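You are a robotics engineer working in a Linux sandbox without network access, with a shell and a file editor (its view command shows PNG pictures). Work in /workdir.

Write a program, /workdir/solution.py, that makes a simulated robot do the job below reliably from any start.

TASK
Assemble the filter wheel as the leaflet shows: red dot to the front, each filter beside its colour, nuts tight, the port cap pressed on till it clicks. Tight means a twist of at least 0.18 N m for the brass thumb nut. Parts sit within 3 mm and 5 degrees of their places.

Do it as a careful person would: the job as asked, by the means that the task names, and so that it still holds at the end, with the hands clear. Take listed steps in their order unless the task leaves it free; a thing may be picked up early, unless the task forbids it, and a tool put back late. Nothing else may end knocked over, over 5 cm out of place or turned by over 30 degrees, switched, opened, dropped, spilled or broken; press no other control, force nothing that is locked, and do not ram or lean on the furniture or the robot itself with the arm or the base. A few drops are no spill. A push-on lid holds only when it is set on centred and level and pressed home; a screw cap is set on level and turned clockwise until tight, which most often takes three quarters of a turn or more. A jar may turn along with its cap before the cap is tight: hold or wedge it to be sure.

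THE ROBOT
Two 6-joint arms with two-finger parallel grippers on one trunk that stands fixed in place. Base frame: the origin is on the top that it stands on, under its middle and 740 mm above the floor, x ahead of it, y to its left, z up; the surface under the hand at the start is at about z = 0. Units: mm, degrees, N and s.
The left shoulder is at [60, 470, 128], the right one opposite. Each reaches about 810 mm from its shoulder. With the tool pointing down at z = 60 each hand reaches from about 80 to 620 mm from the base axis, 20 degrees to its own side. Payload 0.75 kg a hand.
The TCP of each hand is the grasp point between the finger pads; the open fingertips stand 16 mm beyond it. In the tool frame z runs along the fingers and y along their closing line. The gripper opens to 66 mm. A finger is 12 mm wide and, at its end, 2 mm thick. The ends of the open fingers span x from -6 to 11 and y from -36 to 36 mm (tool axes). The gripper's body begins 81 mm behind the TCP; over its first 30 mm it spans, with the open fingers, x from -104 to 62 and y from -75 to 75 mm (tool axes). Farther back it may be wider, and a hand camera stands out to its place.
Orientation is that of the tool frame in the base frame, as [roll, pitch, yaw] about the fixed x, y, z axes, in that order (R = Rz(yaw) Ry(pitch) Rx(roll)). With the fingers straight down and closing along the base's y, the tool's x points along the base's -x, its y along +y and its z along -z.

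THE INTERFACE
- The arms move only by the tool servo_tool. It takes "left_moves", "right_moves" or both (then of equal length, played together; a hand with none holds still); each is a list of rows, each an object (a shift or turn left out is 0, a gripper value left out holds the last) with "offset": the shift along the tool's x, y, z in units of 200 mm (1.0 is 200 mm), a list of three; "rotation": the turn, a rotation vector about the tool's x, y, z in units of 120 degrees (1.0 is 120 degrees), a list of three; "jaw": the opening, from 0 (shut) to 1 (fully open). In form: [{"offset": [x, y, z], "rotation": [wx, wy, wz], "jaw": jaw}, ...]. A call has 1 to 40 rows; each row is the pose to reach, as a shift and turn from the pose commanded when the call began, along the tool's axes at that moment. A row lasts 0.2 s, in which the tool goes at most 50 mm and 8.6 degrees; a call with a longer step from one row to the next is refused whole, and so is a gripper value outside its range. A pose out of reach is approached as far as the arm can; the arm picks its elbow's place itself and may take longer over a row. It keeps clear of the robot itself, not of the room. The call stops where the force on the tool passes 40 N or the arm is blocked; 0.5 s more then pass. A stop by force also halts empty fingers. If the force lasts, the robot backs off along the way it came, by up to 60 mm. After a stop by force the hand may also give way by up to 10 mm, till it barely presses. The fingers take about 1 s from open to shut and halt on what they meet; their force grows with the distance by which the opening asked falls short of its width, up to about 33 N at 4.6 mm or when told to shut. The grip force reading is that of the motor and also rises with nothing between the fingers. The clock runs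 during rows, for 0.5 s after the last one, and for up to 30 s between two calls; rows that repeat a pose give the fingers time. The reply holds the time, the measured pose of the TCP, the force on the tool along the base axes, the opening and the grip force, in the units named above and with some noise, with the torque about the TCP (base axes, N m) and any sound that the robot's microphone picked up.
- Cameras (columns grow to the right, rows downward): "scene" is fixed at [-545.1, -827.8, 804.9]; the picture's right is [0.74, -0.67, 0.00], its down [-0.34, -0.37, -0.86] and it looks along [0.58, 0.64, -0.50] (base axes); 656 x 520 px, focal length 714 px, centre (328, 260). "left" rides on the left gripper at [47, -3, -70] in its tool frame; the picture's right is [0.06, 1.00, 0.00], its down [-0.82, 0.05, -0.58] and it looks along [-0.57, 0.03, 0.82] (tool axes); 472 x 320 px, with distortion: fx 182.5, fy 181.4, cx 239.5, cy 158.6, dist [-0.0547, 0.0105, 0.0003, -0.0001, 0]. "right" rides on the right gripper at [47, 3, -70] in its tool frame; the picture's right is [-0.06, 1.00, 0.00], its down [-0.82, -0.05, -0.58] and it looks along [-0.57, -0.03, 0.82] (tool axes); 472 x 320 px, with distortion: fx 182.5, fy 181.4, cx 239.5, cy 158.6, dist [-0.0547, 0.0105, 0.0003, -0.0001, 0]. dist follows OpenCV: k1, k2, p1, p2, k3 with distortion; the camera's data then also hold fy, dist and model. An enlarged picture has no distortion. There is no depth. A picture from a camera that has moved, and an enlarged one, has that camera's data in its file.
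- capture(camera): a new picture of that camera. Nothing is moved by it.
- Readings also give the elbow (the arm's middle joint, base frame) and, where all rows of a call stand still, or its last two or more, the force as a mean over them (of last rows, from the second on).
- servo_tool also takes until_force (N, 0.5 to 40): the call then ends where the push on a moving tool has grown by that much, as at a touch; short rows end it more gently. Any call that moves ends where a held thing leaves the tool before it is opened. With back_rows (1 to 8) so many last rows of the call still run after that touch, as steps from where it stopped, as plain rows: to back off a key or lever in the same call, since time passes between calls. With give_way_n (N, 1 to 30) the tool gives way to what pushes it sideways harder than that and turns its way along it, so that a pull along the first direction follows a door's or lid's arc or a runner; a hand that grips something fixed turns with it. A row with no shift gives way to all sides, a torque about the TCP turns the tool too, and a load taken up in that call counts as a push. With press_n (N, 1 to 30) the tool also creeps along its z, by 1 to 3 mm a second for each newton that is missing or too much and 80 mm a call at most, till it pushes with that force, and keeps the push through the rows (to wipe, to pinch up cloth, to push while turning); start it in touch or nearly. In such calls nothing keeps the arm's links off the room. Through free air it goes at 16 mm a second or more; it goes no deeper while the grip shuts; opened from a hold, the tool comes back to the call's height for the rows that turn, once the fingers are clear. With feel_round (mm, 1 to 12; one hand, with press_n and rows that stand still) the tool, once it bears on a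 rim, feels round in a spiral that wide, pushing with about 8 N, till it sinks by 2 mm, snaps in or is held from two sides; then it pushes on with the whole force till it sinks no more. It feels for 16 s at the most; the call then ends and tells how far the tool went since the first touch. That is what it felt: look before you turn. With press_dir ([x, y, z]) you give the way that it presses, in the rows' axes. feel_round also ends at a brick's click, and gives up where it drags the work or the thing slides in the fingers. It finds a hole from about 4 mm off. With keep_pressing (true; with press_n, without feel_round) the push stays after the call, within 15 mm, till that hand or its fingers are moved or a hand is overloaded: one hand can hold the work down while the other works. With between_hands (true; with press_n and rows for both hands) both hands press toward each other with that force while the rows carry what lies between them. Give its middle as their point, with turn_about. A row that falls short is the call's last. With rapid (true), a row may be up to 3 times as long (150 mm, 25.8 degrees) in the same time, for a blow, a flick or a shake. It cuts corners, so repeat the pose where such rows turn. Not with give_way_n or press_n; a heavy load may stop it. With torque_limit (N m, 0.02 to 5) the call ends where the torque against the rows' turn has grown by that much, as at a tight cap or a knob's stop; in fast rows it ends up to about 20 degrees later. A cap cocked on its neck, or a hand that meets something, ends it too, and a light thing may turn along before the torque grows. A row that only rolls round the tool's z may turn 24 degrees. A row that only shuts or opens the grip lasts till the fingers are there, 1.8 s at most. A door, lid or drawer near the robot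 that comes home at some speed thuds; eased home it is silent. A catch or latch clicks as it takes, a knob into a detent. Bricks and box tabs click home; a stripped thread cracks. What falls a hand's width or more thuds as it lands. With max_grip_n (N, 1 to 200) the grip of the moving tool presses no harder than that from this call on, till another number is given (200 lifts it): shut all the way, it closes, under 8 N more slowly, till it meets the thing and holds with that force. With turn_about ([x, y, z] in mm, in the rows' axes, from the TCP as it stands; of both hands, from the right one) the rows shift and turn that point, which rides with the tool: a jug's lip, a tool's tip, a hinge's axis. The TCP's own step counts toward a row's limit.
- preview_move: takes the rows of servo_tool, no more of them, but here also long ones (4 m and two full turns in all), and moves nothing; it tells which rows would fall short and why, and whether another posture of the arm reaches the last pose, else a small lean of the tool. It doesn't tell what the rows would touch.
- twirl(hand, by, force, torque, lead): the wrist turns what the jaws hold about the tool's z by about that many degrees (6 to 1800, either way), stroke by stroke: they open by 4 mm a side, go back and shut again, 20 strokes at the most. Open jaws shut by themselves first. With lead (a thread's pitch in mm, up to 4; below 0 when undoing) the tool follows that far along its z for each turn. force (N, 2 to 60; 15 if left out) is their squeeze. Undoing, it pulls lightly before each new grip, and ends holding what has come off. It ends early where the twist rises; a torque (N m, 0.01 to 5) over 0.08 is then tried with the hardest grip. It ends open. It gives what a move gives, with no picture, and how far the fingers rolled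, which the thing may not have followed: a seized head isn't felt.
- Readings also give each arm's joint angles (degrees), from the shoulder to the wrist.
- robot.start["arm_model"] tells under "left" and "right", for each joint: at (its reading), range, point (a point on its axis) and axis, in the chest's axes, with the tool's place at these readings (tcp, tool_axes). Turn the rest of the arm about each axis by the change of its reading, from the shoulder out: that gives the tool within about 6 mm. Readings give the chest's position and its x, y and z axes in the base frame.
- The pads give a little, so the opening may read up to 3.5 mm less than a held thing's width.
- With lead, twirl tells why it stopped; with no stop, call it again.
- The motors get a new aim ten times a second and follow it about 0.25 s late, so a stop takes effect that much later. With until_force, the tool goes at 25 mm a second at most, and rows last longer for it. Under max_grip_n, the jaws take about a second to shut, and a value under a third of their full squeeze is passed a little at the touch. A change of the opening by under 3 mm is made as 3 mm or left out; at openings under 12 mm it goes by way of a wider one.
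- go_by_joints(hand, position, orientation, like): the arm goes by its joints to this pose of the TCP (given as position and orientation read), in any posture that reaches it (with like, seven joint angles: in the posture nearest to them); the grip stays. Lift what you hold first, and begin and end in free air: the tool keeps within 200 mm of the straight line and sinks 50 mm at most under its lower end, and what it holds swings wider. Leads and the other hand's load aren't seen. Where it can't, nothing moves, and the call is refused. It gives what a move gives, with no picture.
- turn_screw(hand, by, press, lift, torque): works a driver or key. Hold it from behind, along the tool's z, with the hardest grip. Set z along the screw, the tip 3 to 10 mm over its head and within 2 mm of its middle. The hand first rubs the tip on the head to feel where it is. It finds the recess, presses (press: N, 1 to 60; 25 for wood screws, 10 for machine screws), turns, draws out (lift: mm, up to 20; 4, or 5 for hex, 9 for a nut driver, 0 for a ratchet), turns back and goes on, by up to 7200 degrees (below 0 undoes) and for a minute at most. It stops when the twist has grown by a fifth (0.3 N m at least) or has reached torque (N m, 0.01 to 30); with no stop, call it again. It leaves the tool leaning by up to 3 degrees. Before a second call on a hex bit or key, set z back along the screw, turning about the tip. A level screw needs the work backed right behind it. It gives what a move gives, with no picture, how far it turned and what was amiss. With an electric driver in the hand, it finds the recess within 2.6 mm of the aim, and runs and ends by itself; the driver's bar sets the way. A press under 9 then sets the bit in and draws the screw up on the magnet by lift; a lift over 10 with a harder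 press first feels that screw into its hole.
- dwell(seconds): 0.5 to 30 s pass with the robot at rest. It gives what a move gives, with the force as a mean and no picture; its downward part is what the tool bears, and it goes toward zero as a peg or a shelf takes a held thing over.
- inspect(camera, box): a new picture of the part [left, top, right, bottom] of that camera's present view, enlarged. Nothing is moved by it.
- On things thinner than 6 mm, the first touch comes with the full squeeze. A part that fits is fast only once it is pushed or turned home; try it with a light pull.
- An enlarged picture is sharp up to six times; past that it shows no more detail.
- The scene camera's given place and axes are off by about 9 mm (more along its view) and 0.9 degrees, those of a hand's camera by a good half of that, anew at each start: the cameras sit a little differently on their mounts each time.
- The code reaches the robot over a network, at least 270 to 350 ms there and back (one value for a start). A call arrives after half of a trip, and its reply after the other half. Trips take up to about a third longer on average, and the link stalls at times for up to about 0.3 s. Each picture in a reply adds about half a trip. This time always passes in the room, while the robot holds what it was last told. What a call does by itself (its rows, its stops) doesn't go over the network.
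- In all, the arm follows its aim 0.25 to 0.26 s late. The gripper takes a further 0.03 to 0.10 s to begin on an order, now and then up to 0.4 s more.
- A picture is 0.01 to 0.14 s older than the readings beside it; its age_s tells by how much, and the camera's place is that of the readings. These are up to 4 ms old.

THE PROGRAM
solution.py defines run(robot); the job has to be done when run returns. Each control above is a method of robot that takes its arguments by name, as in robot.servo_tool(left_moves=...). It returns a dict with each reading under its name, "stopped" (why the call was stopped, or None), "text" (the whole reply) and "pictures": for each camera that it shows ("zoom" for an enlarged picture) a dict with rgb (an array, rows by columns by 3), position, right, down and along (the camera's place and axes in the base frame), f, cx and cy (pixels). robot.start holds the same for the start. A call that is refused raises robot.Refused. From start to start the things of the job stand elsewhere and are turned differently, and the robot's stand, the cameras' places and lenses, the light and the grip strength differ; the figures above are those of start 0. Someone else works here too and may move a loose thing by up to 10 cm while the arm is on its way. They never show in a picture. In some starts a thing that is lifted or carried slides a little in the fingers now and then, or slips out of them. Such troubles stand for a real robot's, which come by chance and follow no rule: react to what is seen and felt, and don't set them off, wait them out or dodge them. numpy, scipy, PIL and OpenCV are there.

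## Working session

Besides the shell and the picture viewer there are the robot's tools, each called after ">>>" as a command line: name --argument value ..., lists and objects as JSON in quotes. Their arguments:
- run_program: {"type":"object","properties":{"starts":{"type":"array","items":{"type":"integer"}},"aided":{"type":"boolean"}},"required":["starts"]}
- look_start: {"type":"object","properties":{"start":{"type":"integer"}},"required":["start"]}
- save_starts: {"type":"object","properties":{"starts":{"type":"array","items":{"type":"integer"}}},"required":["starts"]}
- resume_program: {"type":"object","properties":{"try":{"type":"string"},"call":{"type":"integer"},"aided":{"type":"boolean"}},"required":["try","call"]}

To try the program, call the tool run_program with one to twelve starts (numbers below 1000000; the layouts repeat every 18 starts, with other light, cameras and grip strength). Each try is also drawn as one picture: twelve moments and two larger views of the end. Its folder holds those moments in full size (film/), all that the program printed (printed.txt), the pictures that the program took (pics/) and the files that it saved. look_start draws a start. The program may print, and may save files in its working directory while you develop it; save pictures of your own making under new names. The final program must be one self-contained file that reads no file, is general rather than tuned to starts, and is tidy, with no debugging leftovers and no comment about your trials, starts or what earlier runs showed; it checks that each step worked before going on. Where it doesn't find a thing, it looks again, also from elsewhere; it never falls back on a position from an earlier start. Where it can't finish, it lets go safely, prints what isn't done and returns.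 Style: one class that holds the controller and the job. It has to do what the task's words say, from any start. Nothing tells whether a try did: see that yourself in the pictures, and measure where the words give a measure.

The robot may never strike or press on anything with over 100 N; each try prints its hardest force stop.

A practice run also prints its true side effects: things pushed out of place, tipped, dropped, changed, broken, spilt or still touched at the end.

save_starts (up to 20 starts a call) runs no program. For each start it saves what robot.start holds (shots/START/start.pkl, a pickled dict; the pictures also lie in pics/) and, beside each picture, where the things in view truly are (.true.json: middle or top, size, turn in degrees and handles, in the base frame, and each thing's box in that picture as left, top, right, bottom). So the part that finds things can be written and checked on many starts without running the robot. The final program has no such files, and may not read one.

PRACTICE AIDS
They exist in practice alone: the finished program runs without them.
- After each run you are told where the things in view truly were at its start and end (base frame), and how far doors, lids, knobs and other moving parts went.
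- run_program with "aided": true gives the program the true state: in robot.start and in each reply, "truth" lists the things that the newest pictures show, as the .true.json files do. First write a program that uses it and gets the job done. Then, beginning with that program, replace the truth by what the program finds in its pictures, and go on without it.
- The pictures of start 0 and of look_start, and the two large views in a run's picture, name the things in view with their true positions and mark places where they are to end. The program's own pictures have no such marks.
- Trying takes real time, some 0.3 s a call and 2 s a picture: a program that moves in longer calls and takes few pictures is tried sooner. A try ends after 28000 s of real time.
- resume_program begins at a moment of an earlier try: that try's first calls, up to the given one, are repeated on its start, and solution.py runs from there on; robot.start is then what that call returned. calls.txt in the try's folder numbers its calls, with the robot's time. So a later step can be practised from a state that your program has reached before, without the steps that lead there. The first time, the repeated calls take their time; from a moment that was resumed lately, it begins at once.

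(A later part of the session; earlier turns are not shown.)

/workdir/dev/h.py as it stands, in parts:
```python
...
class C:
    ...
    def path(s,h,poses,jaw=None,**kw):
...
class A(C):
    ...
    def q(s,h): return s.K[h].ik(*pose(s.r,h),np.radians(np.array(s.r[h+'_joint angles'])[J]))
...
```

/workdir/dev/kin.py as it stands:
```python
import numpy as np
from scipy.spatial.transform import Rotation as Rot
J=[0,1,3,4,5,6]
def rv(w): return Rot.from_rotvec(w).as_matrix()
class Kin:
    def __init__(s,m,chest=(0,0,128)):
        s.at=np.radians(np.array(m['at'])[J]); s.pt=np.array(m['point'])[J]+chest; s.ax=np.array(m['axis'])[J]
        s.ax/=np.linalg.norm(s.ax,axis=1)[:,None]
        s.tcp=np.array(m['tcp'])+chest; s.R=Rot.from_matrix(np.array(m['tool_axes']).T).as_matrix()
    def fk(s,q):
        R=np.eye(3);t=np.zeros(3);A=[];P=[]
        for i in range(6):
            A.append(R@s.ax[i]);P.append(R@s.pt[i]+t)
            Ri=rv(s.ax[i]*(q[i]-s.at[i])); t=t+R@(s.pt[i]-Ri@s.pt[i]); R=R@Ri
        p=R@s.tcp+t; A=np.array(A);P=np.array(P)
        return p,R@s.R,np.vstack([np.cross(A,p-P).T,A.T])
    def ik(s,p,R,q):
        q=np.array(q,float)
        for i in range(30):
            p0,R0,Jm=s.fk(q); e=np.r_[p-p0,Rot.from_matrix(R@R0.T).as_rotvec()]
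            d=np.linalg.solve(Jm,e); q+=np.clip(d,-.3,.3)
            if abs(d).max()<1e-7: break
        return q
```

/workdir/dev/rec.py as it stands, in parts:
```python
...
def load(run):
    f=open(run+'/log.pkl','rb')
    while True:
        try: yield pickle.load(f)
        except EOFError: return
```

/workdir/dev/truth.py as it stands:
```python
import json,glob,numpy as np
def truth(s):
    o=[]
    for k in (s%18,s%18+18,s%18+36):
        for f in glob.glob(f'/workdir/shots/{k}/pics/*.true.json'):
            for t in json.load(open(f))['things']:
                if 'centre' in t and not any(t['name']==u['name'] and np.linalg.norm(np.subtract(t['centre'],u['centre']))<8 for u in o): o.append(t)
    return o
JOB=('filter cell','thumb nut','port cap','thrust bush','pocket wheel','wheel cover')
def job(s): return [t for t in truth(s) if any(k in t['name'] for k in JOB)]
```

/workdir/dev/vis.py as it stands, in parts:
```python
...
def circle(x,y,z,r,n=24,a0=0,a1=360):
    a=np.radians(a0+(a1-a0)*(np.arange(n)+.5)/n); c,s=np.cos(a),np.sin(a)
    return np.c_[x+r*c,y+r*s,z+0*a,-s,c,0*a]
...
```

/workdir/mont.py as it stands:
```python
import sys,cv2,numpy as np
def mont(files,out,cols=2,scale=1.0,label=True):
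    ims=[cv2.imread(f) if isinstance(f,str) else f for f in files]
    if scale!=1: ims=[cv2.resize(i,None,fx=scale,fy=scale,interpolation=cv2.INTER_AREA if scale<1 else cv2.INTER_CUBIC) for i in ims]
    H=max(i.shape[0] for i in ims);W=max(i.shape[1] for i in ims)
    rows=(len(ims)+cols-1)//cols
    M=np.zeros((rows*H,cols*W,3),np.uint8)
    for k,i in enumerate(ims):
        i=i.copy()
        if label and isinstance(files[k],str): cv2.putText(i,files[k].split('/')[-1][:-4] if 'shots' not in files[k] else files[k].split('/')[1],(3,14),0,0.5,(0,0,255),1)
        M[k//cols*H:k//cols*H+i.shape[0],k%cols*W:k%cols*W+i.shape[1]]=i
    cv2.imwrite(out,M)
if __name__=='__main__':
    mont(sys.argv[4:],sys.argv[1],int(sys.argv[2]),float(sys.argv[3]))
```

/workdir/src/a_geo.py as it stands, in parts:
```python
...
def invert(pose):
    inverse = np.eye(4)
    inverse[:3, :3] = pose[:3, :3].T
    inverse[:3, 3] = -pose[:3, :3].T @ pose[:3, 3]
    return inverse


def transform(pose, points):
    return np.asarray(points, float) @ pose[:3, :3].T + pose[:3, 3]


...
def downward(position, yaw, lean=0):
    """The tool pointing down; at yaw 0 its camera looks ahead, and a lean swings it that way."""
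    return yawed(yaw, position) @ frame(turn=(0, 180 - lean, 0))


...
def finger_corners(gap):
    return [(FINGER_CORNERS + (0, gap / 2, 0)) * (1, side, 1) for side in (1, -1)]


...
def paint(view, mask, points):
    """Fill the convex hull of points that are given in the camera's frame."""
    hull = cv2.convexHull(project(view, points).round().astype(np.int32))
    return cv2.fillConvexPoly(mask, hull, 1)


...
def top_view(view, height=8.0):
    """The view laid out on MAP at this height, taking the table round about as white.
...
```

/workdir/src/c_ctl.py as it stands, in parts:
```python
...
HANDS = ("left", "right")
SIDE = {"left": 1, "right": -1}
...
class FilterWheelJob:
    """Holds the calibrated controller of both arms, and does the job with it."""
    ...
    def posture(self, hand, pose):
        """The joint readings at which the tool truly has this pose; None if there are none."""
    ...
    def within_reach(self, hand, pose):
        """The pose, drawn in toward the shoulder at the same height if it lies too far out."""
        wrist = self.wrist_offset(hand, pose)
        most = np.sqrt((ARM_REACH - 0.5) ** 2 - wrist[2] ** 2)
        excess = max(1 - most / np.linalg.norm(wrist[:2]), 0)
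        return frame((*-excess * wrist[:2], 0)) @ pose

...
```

View /workdir/start0/pics/000_scene.png

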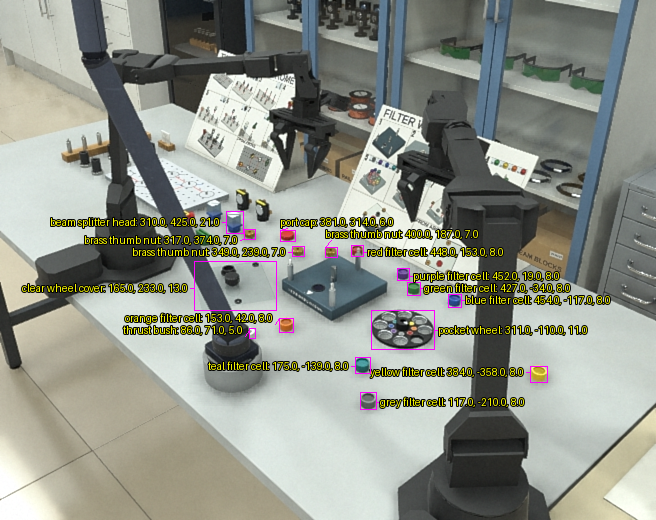

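```bash
cd /workdir && tail -n 70 solution.py; ls runs/013_start106 runs/012_start106 runs/012_start106/pics; ls shots/0/pics; python3 -c "
import sys; sys.path.insert(0,'dev')
from truth import *
for t in truth(0): print(t)
"
```

```text
        if match > 0.65:
            seen = invert(view["pose"]) @ base
            self.sightings.append((hand, view["joints"], seen, weights(information)))
        return match > 0.65

    def adjust(self):
        """Find the joint offsets, camera mounts and base pose that explain all sightings."""
        usual = np.tile([3, 1, 1, 3, 3, 3, 4, 4, 7, 0.5, 0.5, 0.5], 2)

        def misses(values):
            self.faults = dict(zip(HANDS, values[:24].reshape(2, 12).copy()))
            self.base = yawed(values[26], (*values[24:26], TABLE_TO_BASE))
            rows = [weight @ (difference(np.eye(4), self.true_mount(hand) @ seen) if joints is None
                              else difference(self.base, self.camera_at(hand, joints) @ seen))
                    for hand, joints, seen, weight in self.sightings]
            return np.concatenate([*rows, values[:24] / usual, (values[24:] - start[24:]) / 50])

        start = np.r_[(*self.faults.values(), self.base[:2, 3], yaw_of(self.base))]
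        misses(least_squares(misses, start, loss="soft_l1", ftol=1e-4).x)

    def calibrate(self, hand):
        """Look at the base from all round, from near and from far, till the arm is known."""
        home = yaw_toward(self.base[:2, 3] - self.shoulder[hand][:2])
        count = 0
        for turn, back, height, lean in ((0, 20, 190, 0), (70, 40, 130, 0), (140, 20, 140, 0),
                                         (0, 50, 130, 0), (-70, 40, 130, 0), (-140, 20, 140, 0),
                                         (-20, 140, 125, 0), (0, 220, 170, 10)):
            over = yawed(home + turn, (*self.base[:2, 3], height))
            pose = self.within_reach(hand, downward(transform(over, (-back, 0, 0)), home + turn, lean))
            self.move(hand, pose)
            if self.sight_base(hand, (60, 30, 15)[min(count, 2)]):
                count += 1
                self.adjust()
        if count < 4:
            raise RuntimeError(f"the {hand} camera does not make out the base")

    def park(self, hand):
        self.move(hand, downward((230, SIDE[hand] * 430, 220), 0))

    def find_base(self, views):
        """The rough pose of the base: the square of the table that most looks slate blue."""
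        spots = grid(np.arange(80, 540, 4), span(400, 4), [TABLE_TO_BASE]).reshape(115, -1, 3)
        votes, looks = 0, 0.5
        for view in views:
            hue, saturation, value = colours(view)
            slate = (abs(hue - 205) < 18) & (saturation > 0.2) & (value < 0.8)
            pixels = project(view, transform(invert(view["pose"]), spots))
            slate, clear = lookup(view, slate, pixels)
            votes, looks = votes + (slate & clear), looks + clear
        share = cv2.blur(cv2.blur(votes / looks, (38, 38)), (9, 9))
        if share.max() < 0.2:
            raise RuntimeError("the base of the filter wheel is not in sight")
        return frame(spots.reshape(-1, 3)[share.argmax()])

import sys,pickle,time; sys.path.insert(0,'/workdir/dev')
def run(robot):
    j=FilterWheelJob(robot); rs=np.random.RandomState(0); O=[]
    for h in HANDS: j.park(h)
    h='left'; A=np.array([.5,1.3,.9,.55,.65,.9])*[1,1,-1,1,1,1]
    j.move(h,downward((320,60,150),-30)); q0=j.aim[h].copy()
    def dith(k,n,per,end=0.): return [A*(end+(k-end)*(1-i/n))*(-1)**(i//per) for i in range(n)]
    P={'none':[],'k1.5n12':dith(1.5,12,1),'k1n8':dith(1,8,1),'k1.2n12p2':dith(1.2,12,2),'k2.5n16':dith(2.5,16,1),'k1.6-.6n8':dith(1.6,8,1,.6),'k2n6':dith(2,6,1)}
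    for rep in range(12):
        for name,D in P.items():
            q=q0+rs.uniform(-1,1,6)*[1,1,2,1,2,2]
            j.servo(h,[q+rs.choice([-1,1],6)*rs.uniform(1,2,6)*[.7,1.3,1,.8,.8,1]]*2+[q]*2+[q+d for d in D]+[q])
            O.append((name,j.aim[h]-j.joints(h),j.forward(h,q)[1]))
        if rep==5:
            j.move(h,downward((300,350,150),100)); j.move(h,downward((320,60,150),-30)); q0=j.aim[h].copy()
    pickle.dump(O,open('o.pkl','wb'))
runs/012_start106:
calls.txt
close.pkl
data.pkl
data2.pkl
film
film.png
log.pkl
pics
printed.txt
solution.py

runs/012_start106/pics:
000_left.json
000_left.png
000_right.json
000_right.png
000_scene.json
000_scene.png
002_left.json
002_left.png
005_right.json
005_right.png
006_scene.json
006_scene.png
008_left.json
008_left.png
011_left.json
011_left.png
013_left.json
013_left.png
016_left.json
016_left.png
020_right.json
020_right.png
022_right.json
022_right.png
025_right.json
025_right.png
027_right.json
027_right.png
031_left.json
031_left.png
032_zoom.json
032_zoom.png
035_left.json
035_left.png
036_zoom.json
036_zoom.png
039_left.json
039_left.png
040_zoom.json
040_zoom.png
044_left.json
044_left.png
045_zoom.json
045_zoom.png
048_left.json
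048_left.png
049_zoom.json
049_zoom.png
051_left.json
051_left.png
053_zoom.json
053_zoom.png
057_left.json
057_left.png
058_zoom.json
058_zoom.png
060_left.json
060_left.png
062_zoom.json
062_zoom.png
066_right.json
066_right.png
067_zoom.json
067_zoom.png
070_right.json
070_right.png
071_zoom.json
071_zoom.png
073_right.json
073_right.png
075_zoom.json
075_zoom.png
079_right.json
079_right.png
080_zoom.json
080_zoom.png
083_right.json
083_right.png
084_zoom.json
084_zoom.png
086_right.json
086_right.png
087_zoom.json
087_zoom.png
091_right.json
091_right.png
092_zoom.json
092_zoom.png
094_right.json
094_right.png
095_zoom.json
095_zoom.png
102_left.json
102_left.png
103_zoom.json
103_zoom.png
119_left.json
119_left.png
120_zoom.json
120_zoom.png
128_left.json
128_left.png
129_zoom.json
129_zoom.png
148_right.json
148_right.png
149_zoom.json
149_zoom.png
164_right.json
164_right.png
165_zoom.json
165_zoom.png
174_right.json
174_right.png
175_zoom.json
175_zoom.png
191_right.json
191_right.png
192_zoom.json
192_zoom.png
207_right.json
207_right.png
208_zoom.json
208_zoom.png

runs/013_start106:
calls.txt
film
film.png
o.pkl
pics
printed.txt
solution.py
000_left.json
000_left.png
000_left.true.json
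000_right.json
000_right.png
000_right.true.json
000_scene.json
000_scene.png
000_scene.true.json
{'name': 'thrust bush', 'centre': [86.0, 71.0, 5.0], 'size': [22.0, 22.0, 10.0], 'yaw': 100.0, 'tilt': 0, 'foot_top_z': [0.0, 10.0], 'box': [249, 328, 255, 338]}
{'name': 'pocket wheel', 'centre': [311.0, -110.0, 11.0], 'size': [117.0, 117.0, 22.0], 'yaw': -8.0, 'tilt': 0, 'foot_top_z': [0.0, 22.0], 'box': [371, 310, 434, 349]}
{'name': 'red filter cell', 'centre': [448.0, 153.0, 8.0], 'size': [25.0, 25.0, 15.0], 'yaw': -43.0, 'tilt': 0, 'foot_top_z': [0.0, 15.0], 'box': [351, 245, 363, 256]}
{'name': 'orange filter cell', 'centre': [153.0, 42.0, 8.0], 'size': [25.0, 25.0, 15.0], 'yaw': -167.0, 'tilt': 0, 'foot_top_z': [0.0, 15.0], 'box': [279, 318, 293, 332]}
{'name': 'yellow filter cell', 'centre': [384.0, -358.0, 8.0], 'size': [25.0, 25.0, 15.0], 'yaw': 164.0, 'tilt': 0, 'foot_top_z': [0.0, 15.0], 'box': [530, 366, 547, 382]}
{'name': 'green filter cell', 'centre': [427.0, -34.0, 8.0], 'size': [25.0, 25.0, 15.0], 'yaw': 69.0, 'tilt': 0, 'foot_top_z': [0.0, 15.0], 'box': [407, 282, 420, 295]}
{'name': 'teal filter cell', 'centre': [175.0, -139.0, 8.0], 'size': [25.0, 25.0, 15.0], 'yaw': 147.0, 'tilt': 0, 'foot_top_z': [0.0, 15.0], 'box': [355, 357, 370, 373]}
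{'name': 'blue filter cell', 'centre': [454.0, -117.0, 8.0], 'size': [25.0, 25.0, 15.0], 'yaw': -176.0, 'tilt': 0, 'foot_top_z': [0.0, 15.0], 'box': [448, 294, 461, 307]}
{'name': 'purple filter cell', 'centre': [452.0, 19.0, 8.0], 'size': [25.0, 25.0, 15.0], 'yaw': 36.0, 'tilt': 0, 'foot_top_z': [0.0, 15.0], 'box': [397, 268, 409, 280]}
{'name': 'grey filter cell', 'centre': [117.0, -210.0, 8.0], 'size': [25.0, 25.0, 15.0], 'yaw': 13.0, 'tilt': 0, 'foot_top_z': [0.0, 15.0], 'box': [360, 392, 376, 409]}
{'name': 'clear wheel cover', 'centre': [165.0, 233.0, 13.0], 'size': [148.0, 152.0, 26.0], 'yaw': 154.0, 'tilt': 0, 'foot_top_z': [0.0, 26.0], 'box': [194, 261, 276, 310]}
{'name': 'brass thumb nut', 'centre': [400.0, 187.0, 7.0], 'size': [26.0, 26.0, 14.0], 'yaw': -99.0, 'tilt': 0, 'foot_top_z': [0.0, 14.0], 'box': [325, 247, 337, 257]}
{'name': 'brass thumb nut', 'centre': [349.0, 239.0, 7.0], 'size': [26.0, 26.0, 14.0], 'yaw': -92.0, 'tilt': 0, 'foot_top_z': [0.0, 14.0], 'box': [292, 246, 304, 256]}
{'name': 'brass thumb nut', 'centre': [317.0, 374.0, 7.0], 'size': [26.0, 26.0, 14.0], 'yaw': -89.0, 'tilt': 0, 'foot_top_z': [0.0, 14.0], 'box': [244, 229, 255, 239]}
{'name': 'port cap', 'centre': [381.0, 314.0, 6.0], 'size': [34.0, 34.0, 12.0], 'yaw': -68.0, 'tilt': 0, 'foot_top_z': [0.0, 12.0], 'box': [280, 230, 295, 241]}
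{'name': 'beam splitter head', 'centre': [310.0, 425.0, 21.0], 'size': [30.0, 30.0, 42.0], 'yaw': -90.0, 'tilt': 0, 'foot_top_z': [0.0, 42.0], 'box': [226, 211, 243, 233]}
```

```bash
cd /workdir && P=runs/012_start106/pics; python3 mont.py /tmp/m.png 4 0.85 $P/008_left.png $P/011_left.png $P/013_left.png $P/016_left.png $P/020_right.png $P/022_right.png $P/025_right.png $P/027_right.png; python3 mont.py /tmp/m2.png 4 0.85 $P/103_zoom.png $P/120_zoom.png $P/129_zoom.png $P/149_zoom.png $P/165_zoom.png $P/175_zoom.png $P/192_zoom.png $P/208_zoom.png; cat runs/012_start106/printed.txt | head -30; sed -n '/^def run/,$p' runs/012_start106/solution.py
```

```text
18 [304.  92.] [300.84  70.01] -0.8 10
def run(robot):
    np.set_printoptions(precision=2,suppress=True,linewidth=200)
    j=FilterWheelJob(Rec(robot)); V=[]
    for h in HANDS: j.park(h); assert j.sight_fingers(j.look(h))
    fing={h:j.faults[h].copy() for h in HANDS}
    V.append(j.look('scene'))
    for h in HANDS:
        for x,y in ((110,230),(260,230),(410,230),(500,330)):
            j.move(h,j.within_reach(h,downward((x,SIDE[h]*y,220),0))); V.append(j.look(h))
        j.park(h)
    j.base=b0=j.find_base(V[1:])
    for h in HANDS:
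        j.calibrate(h); j.park(h)
    for v in V[1:]: v['pose']=j.camera_at(v['camera'],v['joints'])
    print(len(j.sightings),b0[:2,3],j.base[:2,3],round(yaw_of(j.base),1),round(time.process_time()))
    import os; from truth import job
    CU=[]; ST=[]; st=int(os.getcwd().split('start')[-1]); T=job(st); rs=np.random.RandomState(st)
    fol=j.follow
    def follow(hand,path,*a,**k):
        q0=j.joints(hand); w0=j.way[hand].copy(); a0=j.aim[hand].copy(); fol(hand,path,*a,**k); ST.append((hand,len(path),q0,w0,a0,path[-1],j.aim[hand].copy(),j.joints(hand),tag))
    j.follow=follow; tag=None
    for h in HANDS:
        done=set()
        for t in T:
            x,y,_=t['centre']; n=t['name']
            if (y>0)!=(h=='left') or n in done or x>470 or ('cell' in n and n.split()[0] not in('grey','red','yellow')): continue
            yaw=yaw_toward([x-60,y-470*SIDE[h]])+rs.uniform(-60,60); top=t['size'][2]
            P=downward((x,y,top+55),yaw)
            if j.posture(h,P) is None or np.hypot(x,y)<150 or np.hypot(x-60,abs(y)-470)<200 or np.hypot(x-j.base[0,3],y-j.base[1,3])<135 and top<20: continue
            done.add(n); tag=None; H=j.tool(h); H[2,3]=140; j.move(h,j.within_reach(h,H)); j.move(h,j.within_reach(h,frame((0,0,140-top-55))@P)); tag='down'; j.move(h,P)
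            v=j.look(h); R=t['size'][0]/2+6; z=j.look(h,grid((x-R,x+R),(y-R,y+R),(0,top))); CU.append((t,slim(v),slim(z)))
            P=frame((*rs.uniform(-3,3,2),-12))@P; tag='down'; j.move(h,P); tag='settle'; j.settle(h,P,.3,.2 if 'cover' in n else 1.5); tag='final'; j.move(h,frame((0,0,-8))@P,stride=4)
        tag=None; H=j.tool(h); H[2,3]=140; j.move(h,j.within_reach(h,H)); j.park(h)
    del j.follow; pickle.dump((CU,ST),open('close.pkl','wb'))
    r=j.robot; j.robot=None; pickle.dump((j.__dict__,[slim(v) for v in V],fing),open('data.pkl','wb'))
```

View /tmp/m.png

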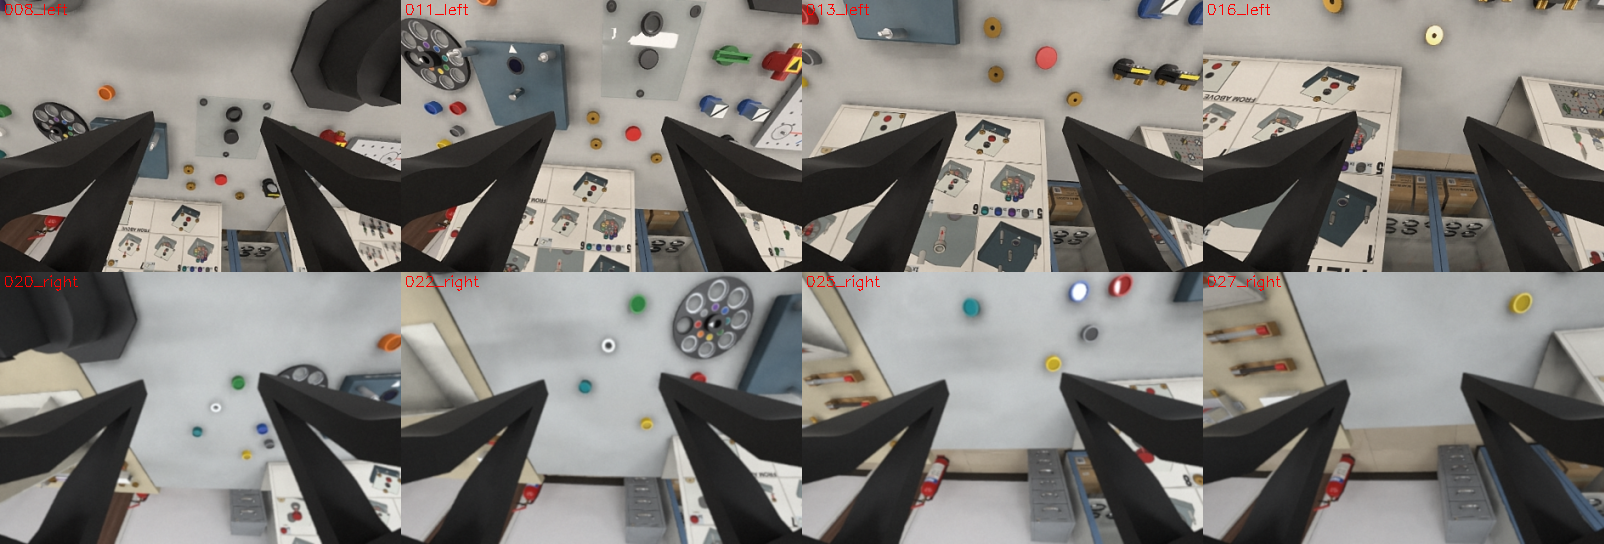

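View /tmp/m2.png

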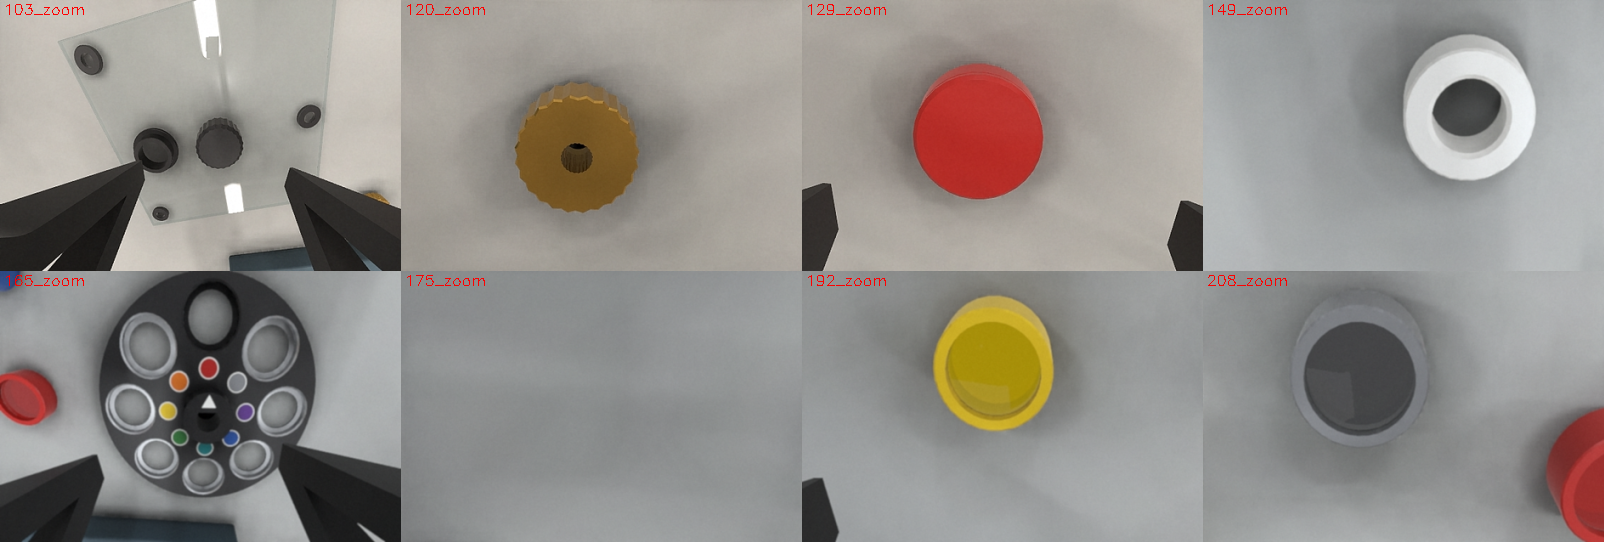

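```bash
cd /workdir && cat dev/h.py | head -40; cat > dev/cover.py <<'E'
import sys,pickle; sys.path.insert(0,'/workdir/dev')
exec(open('/workdir/src/a_geo.py').read()); exec(open('/workdir/src/c_ctl.py').read())
from truth import *
class R: pass
r=R(); r.start=pickle.load(open('/workdir/shots/0/start.pkl','rb')); j=FilterWheelJob(r)
def fake(h,P):
    v=dict(r.start['pictures'][h]); v['pixels']=v['rgb'].astype(np.float32); v['pose']=P@j.mount[h]
    b=np.zeros(v['rgb'].shape[:2],np.uint8)
    for c in finger_corners(66): paint(v,b,transform(invert(j.mount[h]),c))
    v['blind']=cv2.dilate(b,np.ones((6,6)))>0; return v
out=[]
for S in eval(sys.argv[1]):
    W=[]
    for h in HANDS:
        for x,y,yaw in S:
            P=j.within_reach(h,downward((x,SIDE[h]*y,220),SIDE[h]*yaw)); q=j.posture(h,P)
            if h=='left': print((x,y,yaw),None if q is None else q.round())
            W.append(cv2.erode(top_view(fake(h,P))[3].astype(np.float32),np.ones((13,13))))
    W=np.sort(np.array(W),0); im=np.dstack([W[-1],W[-2],W[-3]]); im=(np.sqrt(im)*255).astype(np.uint8).copy()
    worst=[]
    for s in range(18):
        for t in job(s):
            x,y,_=t['centre']; i,k=int((x+20)/2),int((y+620)/2); cv2.circle(im,(k,i),2,(0,0,255),-1); worst.append((round(W[-1,i,k],2),round(W[-2,i,k],2),x,y))
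    print(sorted(worst)[:6]); out.append(im[::-1,::-1])
cv2.imwrite('/tmp/m.png',np.hstack(out))
E
python3 dev/cover.py "[[(170,170,-130),(90,270,0),(230,130,0),(250,330,0),(370,130,0),(410,340,0)],[(200,300,160),(220,130,180),(360,60,180),(400,280,180),(300,380,60),(400,160,60)]]"
```

```text
import numpy as np, pickle, time
from scipy.spatial.transform import Rotation as Rot
D=np.diag([-1.,1,-1])
def Rz(a): return Rot.from_euler('z',a,degrees=True).as_matrix()
def Ry(a): return Rot.from_euler('y',a,degrees=True).as_matrix()
def Rx(a): return Rot.from_euler('x',a,degrees=True).as_matrix()
def pose(r,h):
    return np.array(r[h+'_position']), Rot.from_euler('xyz',r[h+'_orientation'],degrees=True).as_matrix()
class Log:
    def __init__(s,robot):
        s._r=robot; s.start=robot.start; s.Refused=robot.Refused; s.log=[('start',{},robot.start,None)]; s.tag=None
    def __getattr__(s,n):
        f=getattr(s._r,n)
        def g(**k):
            t=time.time(); r=f(**k); r['_real']=time.time()-t; s.log.append((n,k,r,s.tag)); return r
        return g
    def save(s): pickle.dump(s.log,open('log.pkl','wb'))
class C:
    def __init__(s,robot):
        s.robot=Log(robot); s.r=robot.start
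        s.cmd={h:pose(s.r,h) for h in ('left','right')}
    def path(s,h,poses,jaw=None,**kw):
        p0,R0=s.cmd[h]; rows=[]
        for p,R in poses:
            d=R0.T@(np.array(p)-p0); w=Rot.from_matrix(R0.T@R).as_rotvec(degrees=True)
            rows.append(dict(offset=[float(x) for x in d/200],rotation=[float(x) for x in w/120]))
            if jaw is not None: rows[-1]['jaw']=jaw
        s.r=s.robot.servo_tool(**{h+'_moves':rows},**kw)
        s.cmd[h]=(np.array(poses[-1][0],float),poses[-1][1]); s.r['_cmd']=s.cmd[h]
        return s.r
    def go(s,h,p,R=None,jaw=None,hold=0,step=40,**kw):
        p0,R0=s.cmd[h]; p=np.array(p,float)
        if R is None: R=R0
        w=Rot.from_matrix(R0.T@R).as_rotvec(degrees=True)
        n=int(max(np.ceil(np.linalg.norm(p-p0)/step),np.ceil(np.linalg.norm(w)/8),1))
        P=[(p0+(p-p0)*(i+1)/n,R0@Rot.from_rotvec(w*(i+1)/n,degrees=True).as_matrix()) for i in range(n)]
        return s.path(h,P+[P[-1]]*hold,jaw,**kw)
    def err(s,h):
        p,R=pose(s.r,h); pc,Rc=s.cmd[h]
        return np.round(p-pc,1),np.round(Rot.from_matrix(R@Rc.T).as_rotvec(degrees=True),1)
(170, 170, -130) [ 70.  -8. 100.  -0.  87. -60.]
(90, 270, 0) [ 82. -30. 119.   0.  90.  81.]
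(230, 130, 0) [63.  4. 87.  0. 89. 63.]
(250, 330, 0) [ 36. -23. 115.   0.  89.  36.]
(370, 130, 0) [48. 21. 63.  0. 96. 48.]
(410, 340, 0) [20.  3. 88.  0. 89. 20.]
[(np.float32(0.14), np.float32(0.05), 523.0, -455.0), (np.float32(0.18), np.float32(0.15), 502.0, -236.0), (np.float32(0.2), np.float32(0.17), 466.0, 34.0), (np.float32(0.2), np.float32(0.17), 485.0, -228.0), (np.float32(0.21), np.float32(0.16), 452.0, 19.0), (np.float32(0.21), np.float32(0.16), 453.0, 21.0)]
(200, 300, 160) [  51.  -26.  117.   -0.   89. -149.]
(220, 130, 180) [  65.    3.   88.   -0.   89. -115.]
(360, 60, 180) [  54.   34.   41.   -0.  105. -126.]
(400, 280, 180) [  29.    6.   84.   -0.   90. -151.]
(300, 380, 60) [ 21. -19. 112.   0.  88.  81.]
(400, 160, 60) [ 42.  21.  63.   0.  96. 102.]
[(np.float32(0.0), np.float32(0.0), 533.0, -164.0), (np.float32(0.0), np.float32(0.0), 534.0, -190.0), (np.float32(0.0), np.float32(0.0), 551.0, -189.0), (np.float32(0.0), np.float32(0.0), 586.0, -174.0), (np.float32(0.12), np.float32(0.0), 523.0, -455.0), (np.float32(0.13), np.float32(0.0), 87.0, -238.0)]
```

View /tmp/m.png

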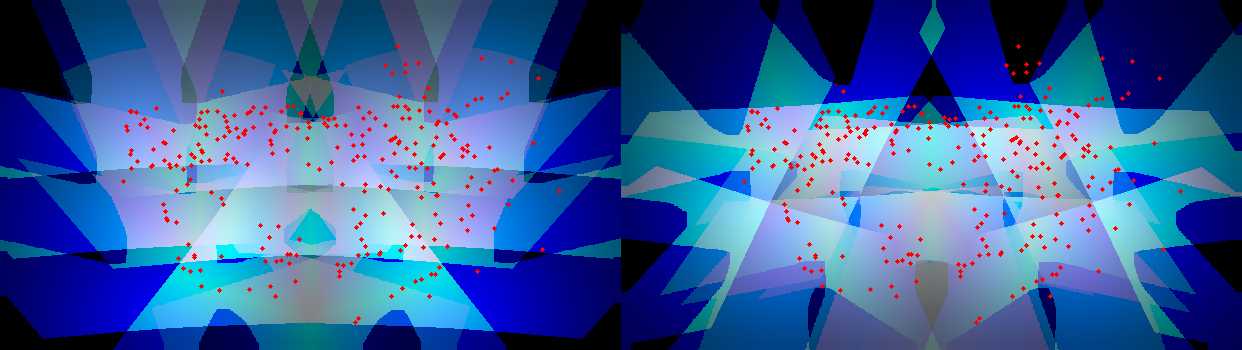

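```bash
cd /workdir && python3 - <<'E'
import sys,json,glob; sys.path.insert(0,'dev'); sys.path.insert(0,'.')
from truth import *
for s in range(18):
    T=job(s); o=[]
    for t in T:
        x,y,_=t['centre']; d=min(np.hypot(x-60,y-470),np.hypot(x-60,y+470))
        if x>480 or d<200 or d>570 or np.hypot(x,y)<135: o.append((t['name'].split()[0 if 'cell' in t['name'] else -1],int(x),int(y),int(d)))
    W=[(t['name'][-5:],int(t['centre'][0]),int(t['centre'][1])) for t in T if 'wheel' in t['name']]
    print(s,len(T),W,o)
E
python3 -c "
import json;d=json.load(open('/workdir/shots/0/pics/000_scene.true.json'));print({k:(v if k!='things' else [t for t in v if 'centre' not in t]) for k,v in d.items()})"
```

```text
0 15 [('wheel', 311, -110), ('cover', 165, 233)] [('bush', 86, 71, 399), ('purple', 452, 19, 597)]
1 15 [('wheel', 248, -110), ('cover', 138, 221)] [('bush', 466, 34, 595)]
2 15 [('wheel', 168, -95), ('cover', 191, 244)] [('red', 586, -174, 603), ('purple', 117, 30, 443), ('nut', 457, 59, 571)]
3 15 [('wheel', 306, -140), ('cover', 137, 241)] [('teal', 553, -215, 555), ('purple', 453, 21, 596)]
4 15 [('wheel', 225, -92), ('cover', 235, 269)] []
5 15 [('wheel', 252, -146), ('cover', 98, 183)] [('bush', 548, -150, 583), ('blue', 466, 47, 586)]
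6 15 [('wheel', 289, -253), ('cover', 167, 178)] [('purple', 432, -28, 577)]
7 15 [('wheel', 179, -180), ('cover', 270, 175)] [('bush', 492, -393, 438), ('orange', 137, -334, 156), ('teal', 223, -368, 192), ('blue', 440, -35, 577), ('nut', 423, 26, 573)]
8 15 [('wheel', 152, -82), ('cover', 163, 265)] [('yellow', 551, -189, 565), ('teal', 486, -177, 517)]
9 15 [('wheel', 219, -314), ('cover', 226, 64)] [('yellow', 557, -402, 501), ('green', 483, -381, 432), ('blue', 181, -464, 121), ('grey', 435, 4, 598)]
10 15 [('wheel', 233, -99), ('cover', 243, 289)] [('orange', 534, -190, 550)]
11 15 [('wheel', 186, -110), ('cover', 169, 232)] [('blue', 445, -25, 588), ('purple', 502, -236, 500), ('grey', 106, 80, 392)]
12 15 [('wheel', 206, -218), ('cover', 229, 100)] [('red', 523, -455, 463), ('orange', 563, -341, 519), ('nut', 497, 176, 526)]
13 15 [('wheel', 241, -302), ('cover', 205, 83)] [('teal', 483, -342, 441), ('cap', 424, 3, 592)]
14 15 [('wheel', 200, -101), ('cover', 257, 290)] [('yellow', 35, -90, 380), ('blue', 485, -228, 489)]
15 15 [('wheel', 149, -66), ('cover', 142, 254)] [('yellow', 533, -164, 563), ('blue', 403, 7, 576)]
16 15 [('wheel', 261, -86), ('cover', 238, 287)] [('purple', 43, -95, 375)]
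17 15 [('wheel', 151, -53), ('cover', 106, 218)] []
{'time_s': 0.0, 'things': []}
```

```bash
cd /workdir && python3 - <<'E'
import cv2,numpy as np
ims=[]
for s in (2,5,8,9,12,15):
    i=cv2.imread(f'shots/{s}/pics/000_scene.png')[70:470,130:656].copy(); cv2.putText(i,str(s),(5,20),0,.7,(0,0,255),2); ims.append(i)
cv2.imwrite('/tmp/m.png',np.vstack([np.hstack(ims[:3]),np.hstack(ims[3:])]))
E
```

```text
(no output)
```

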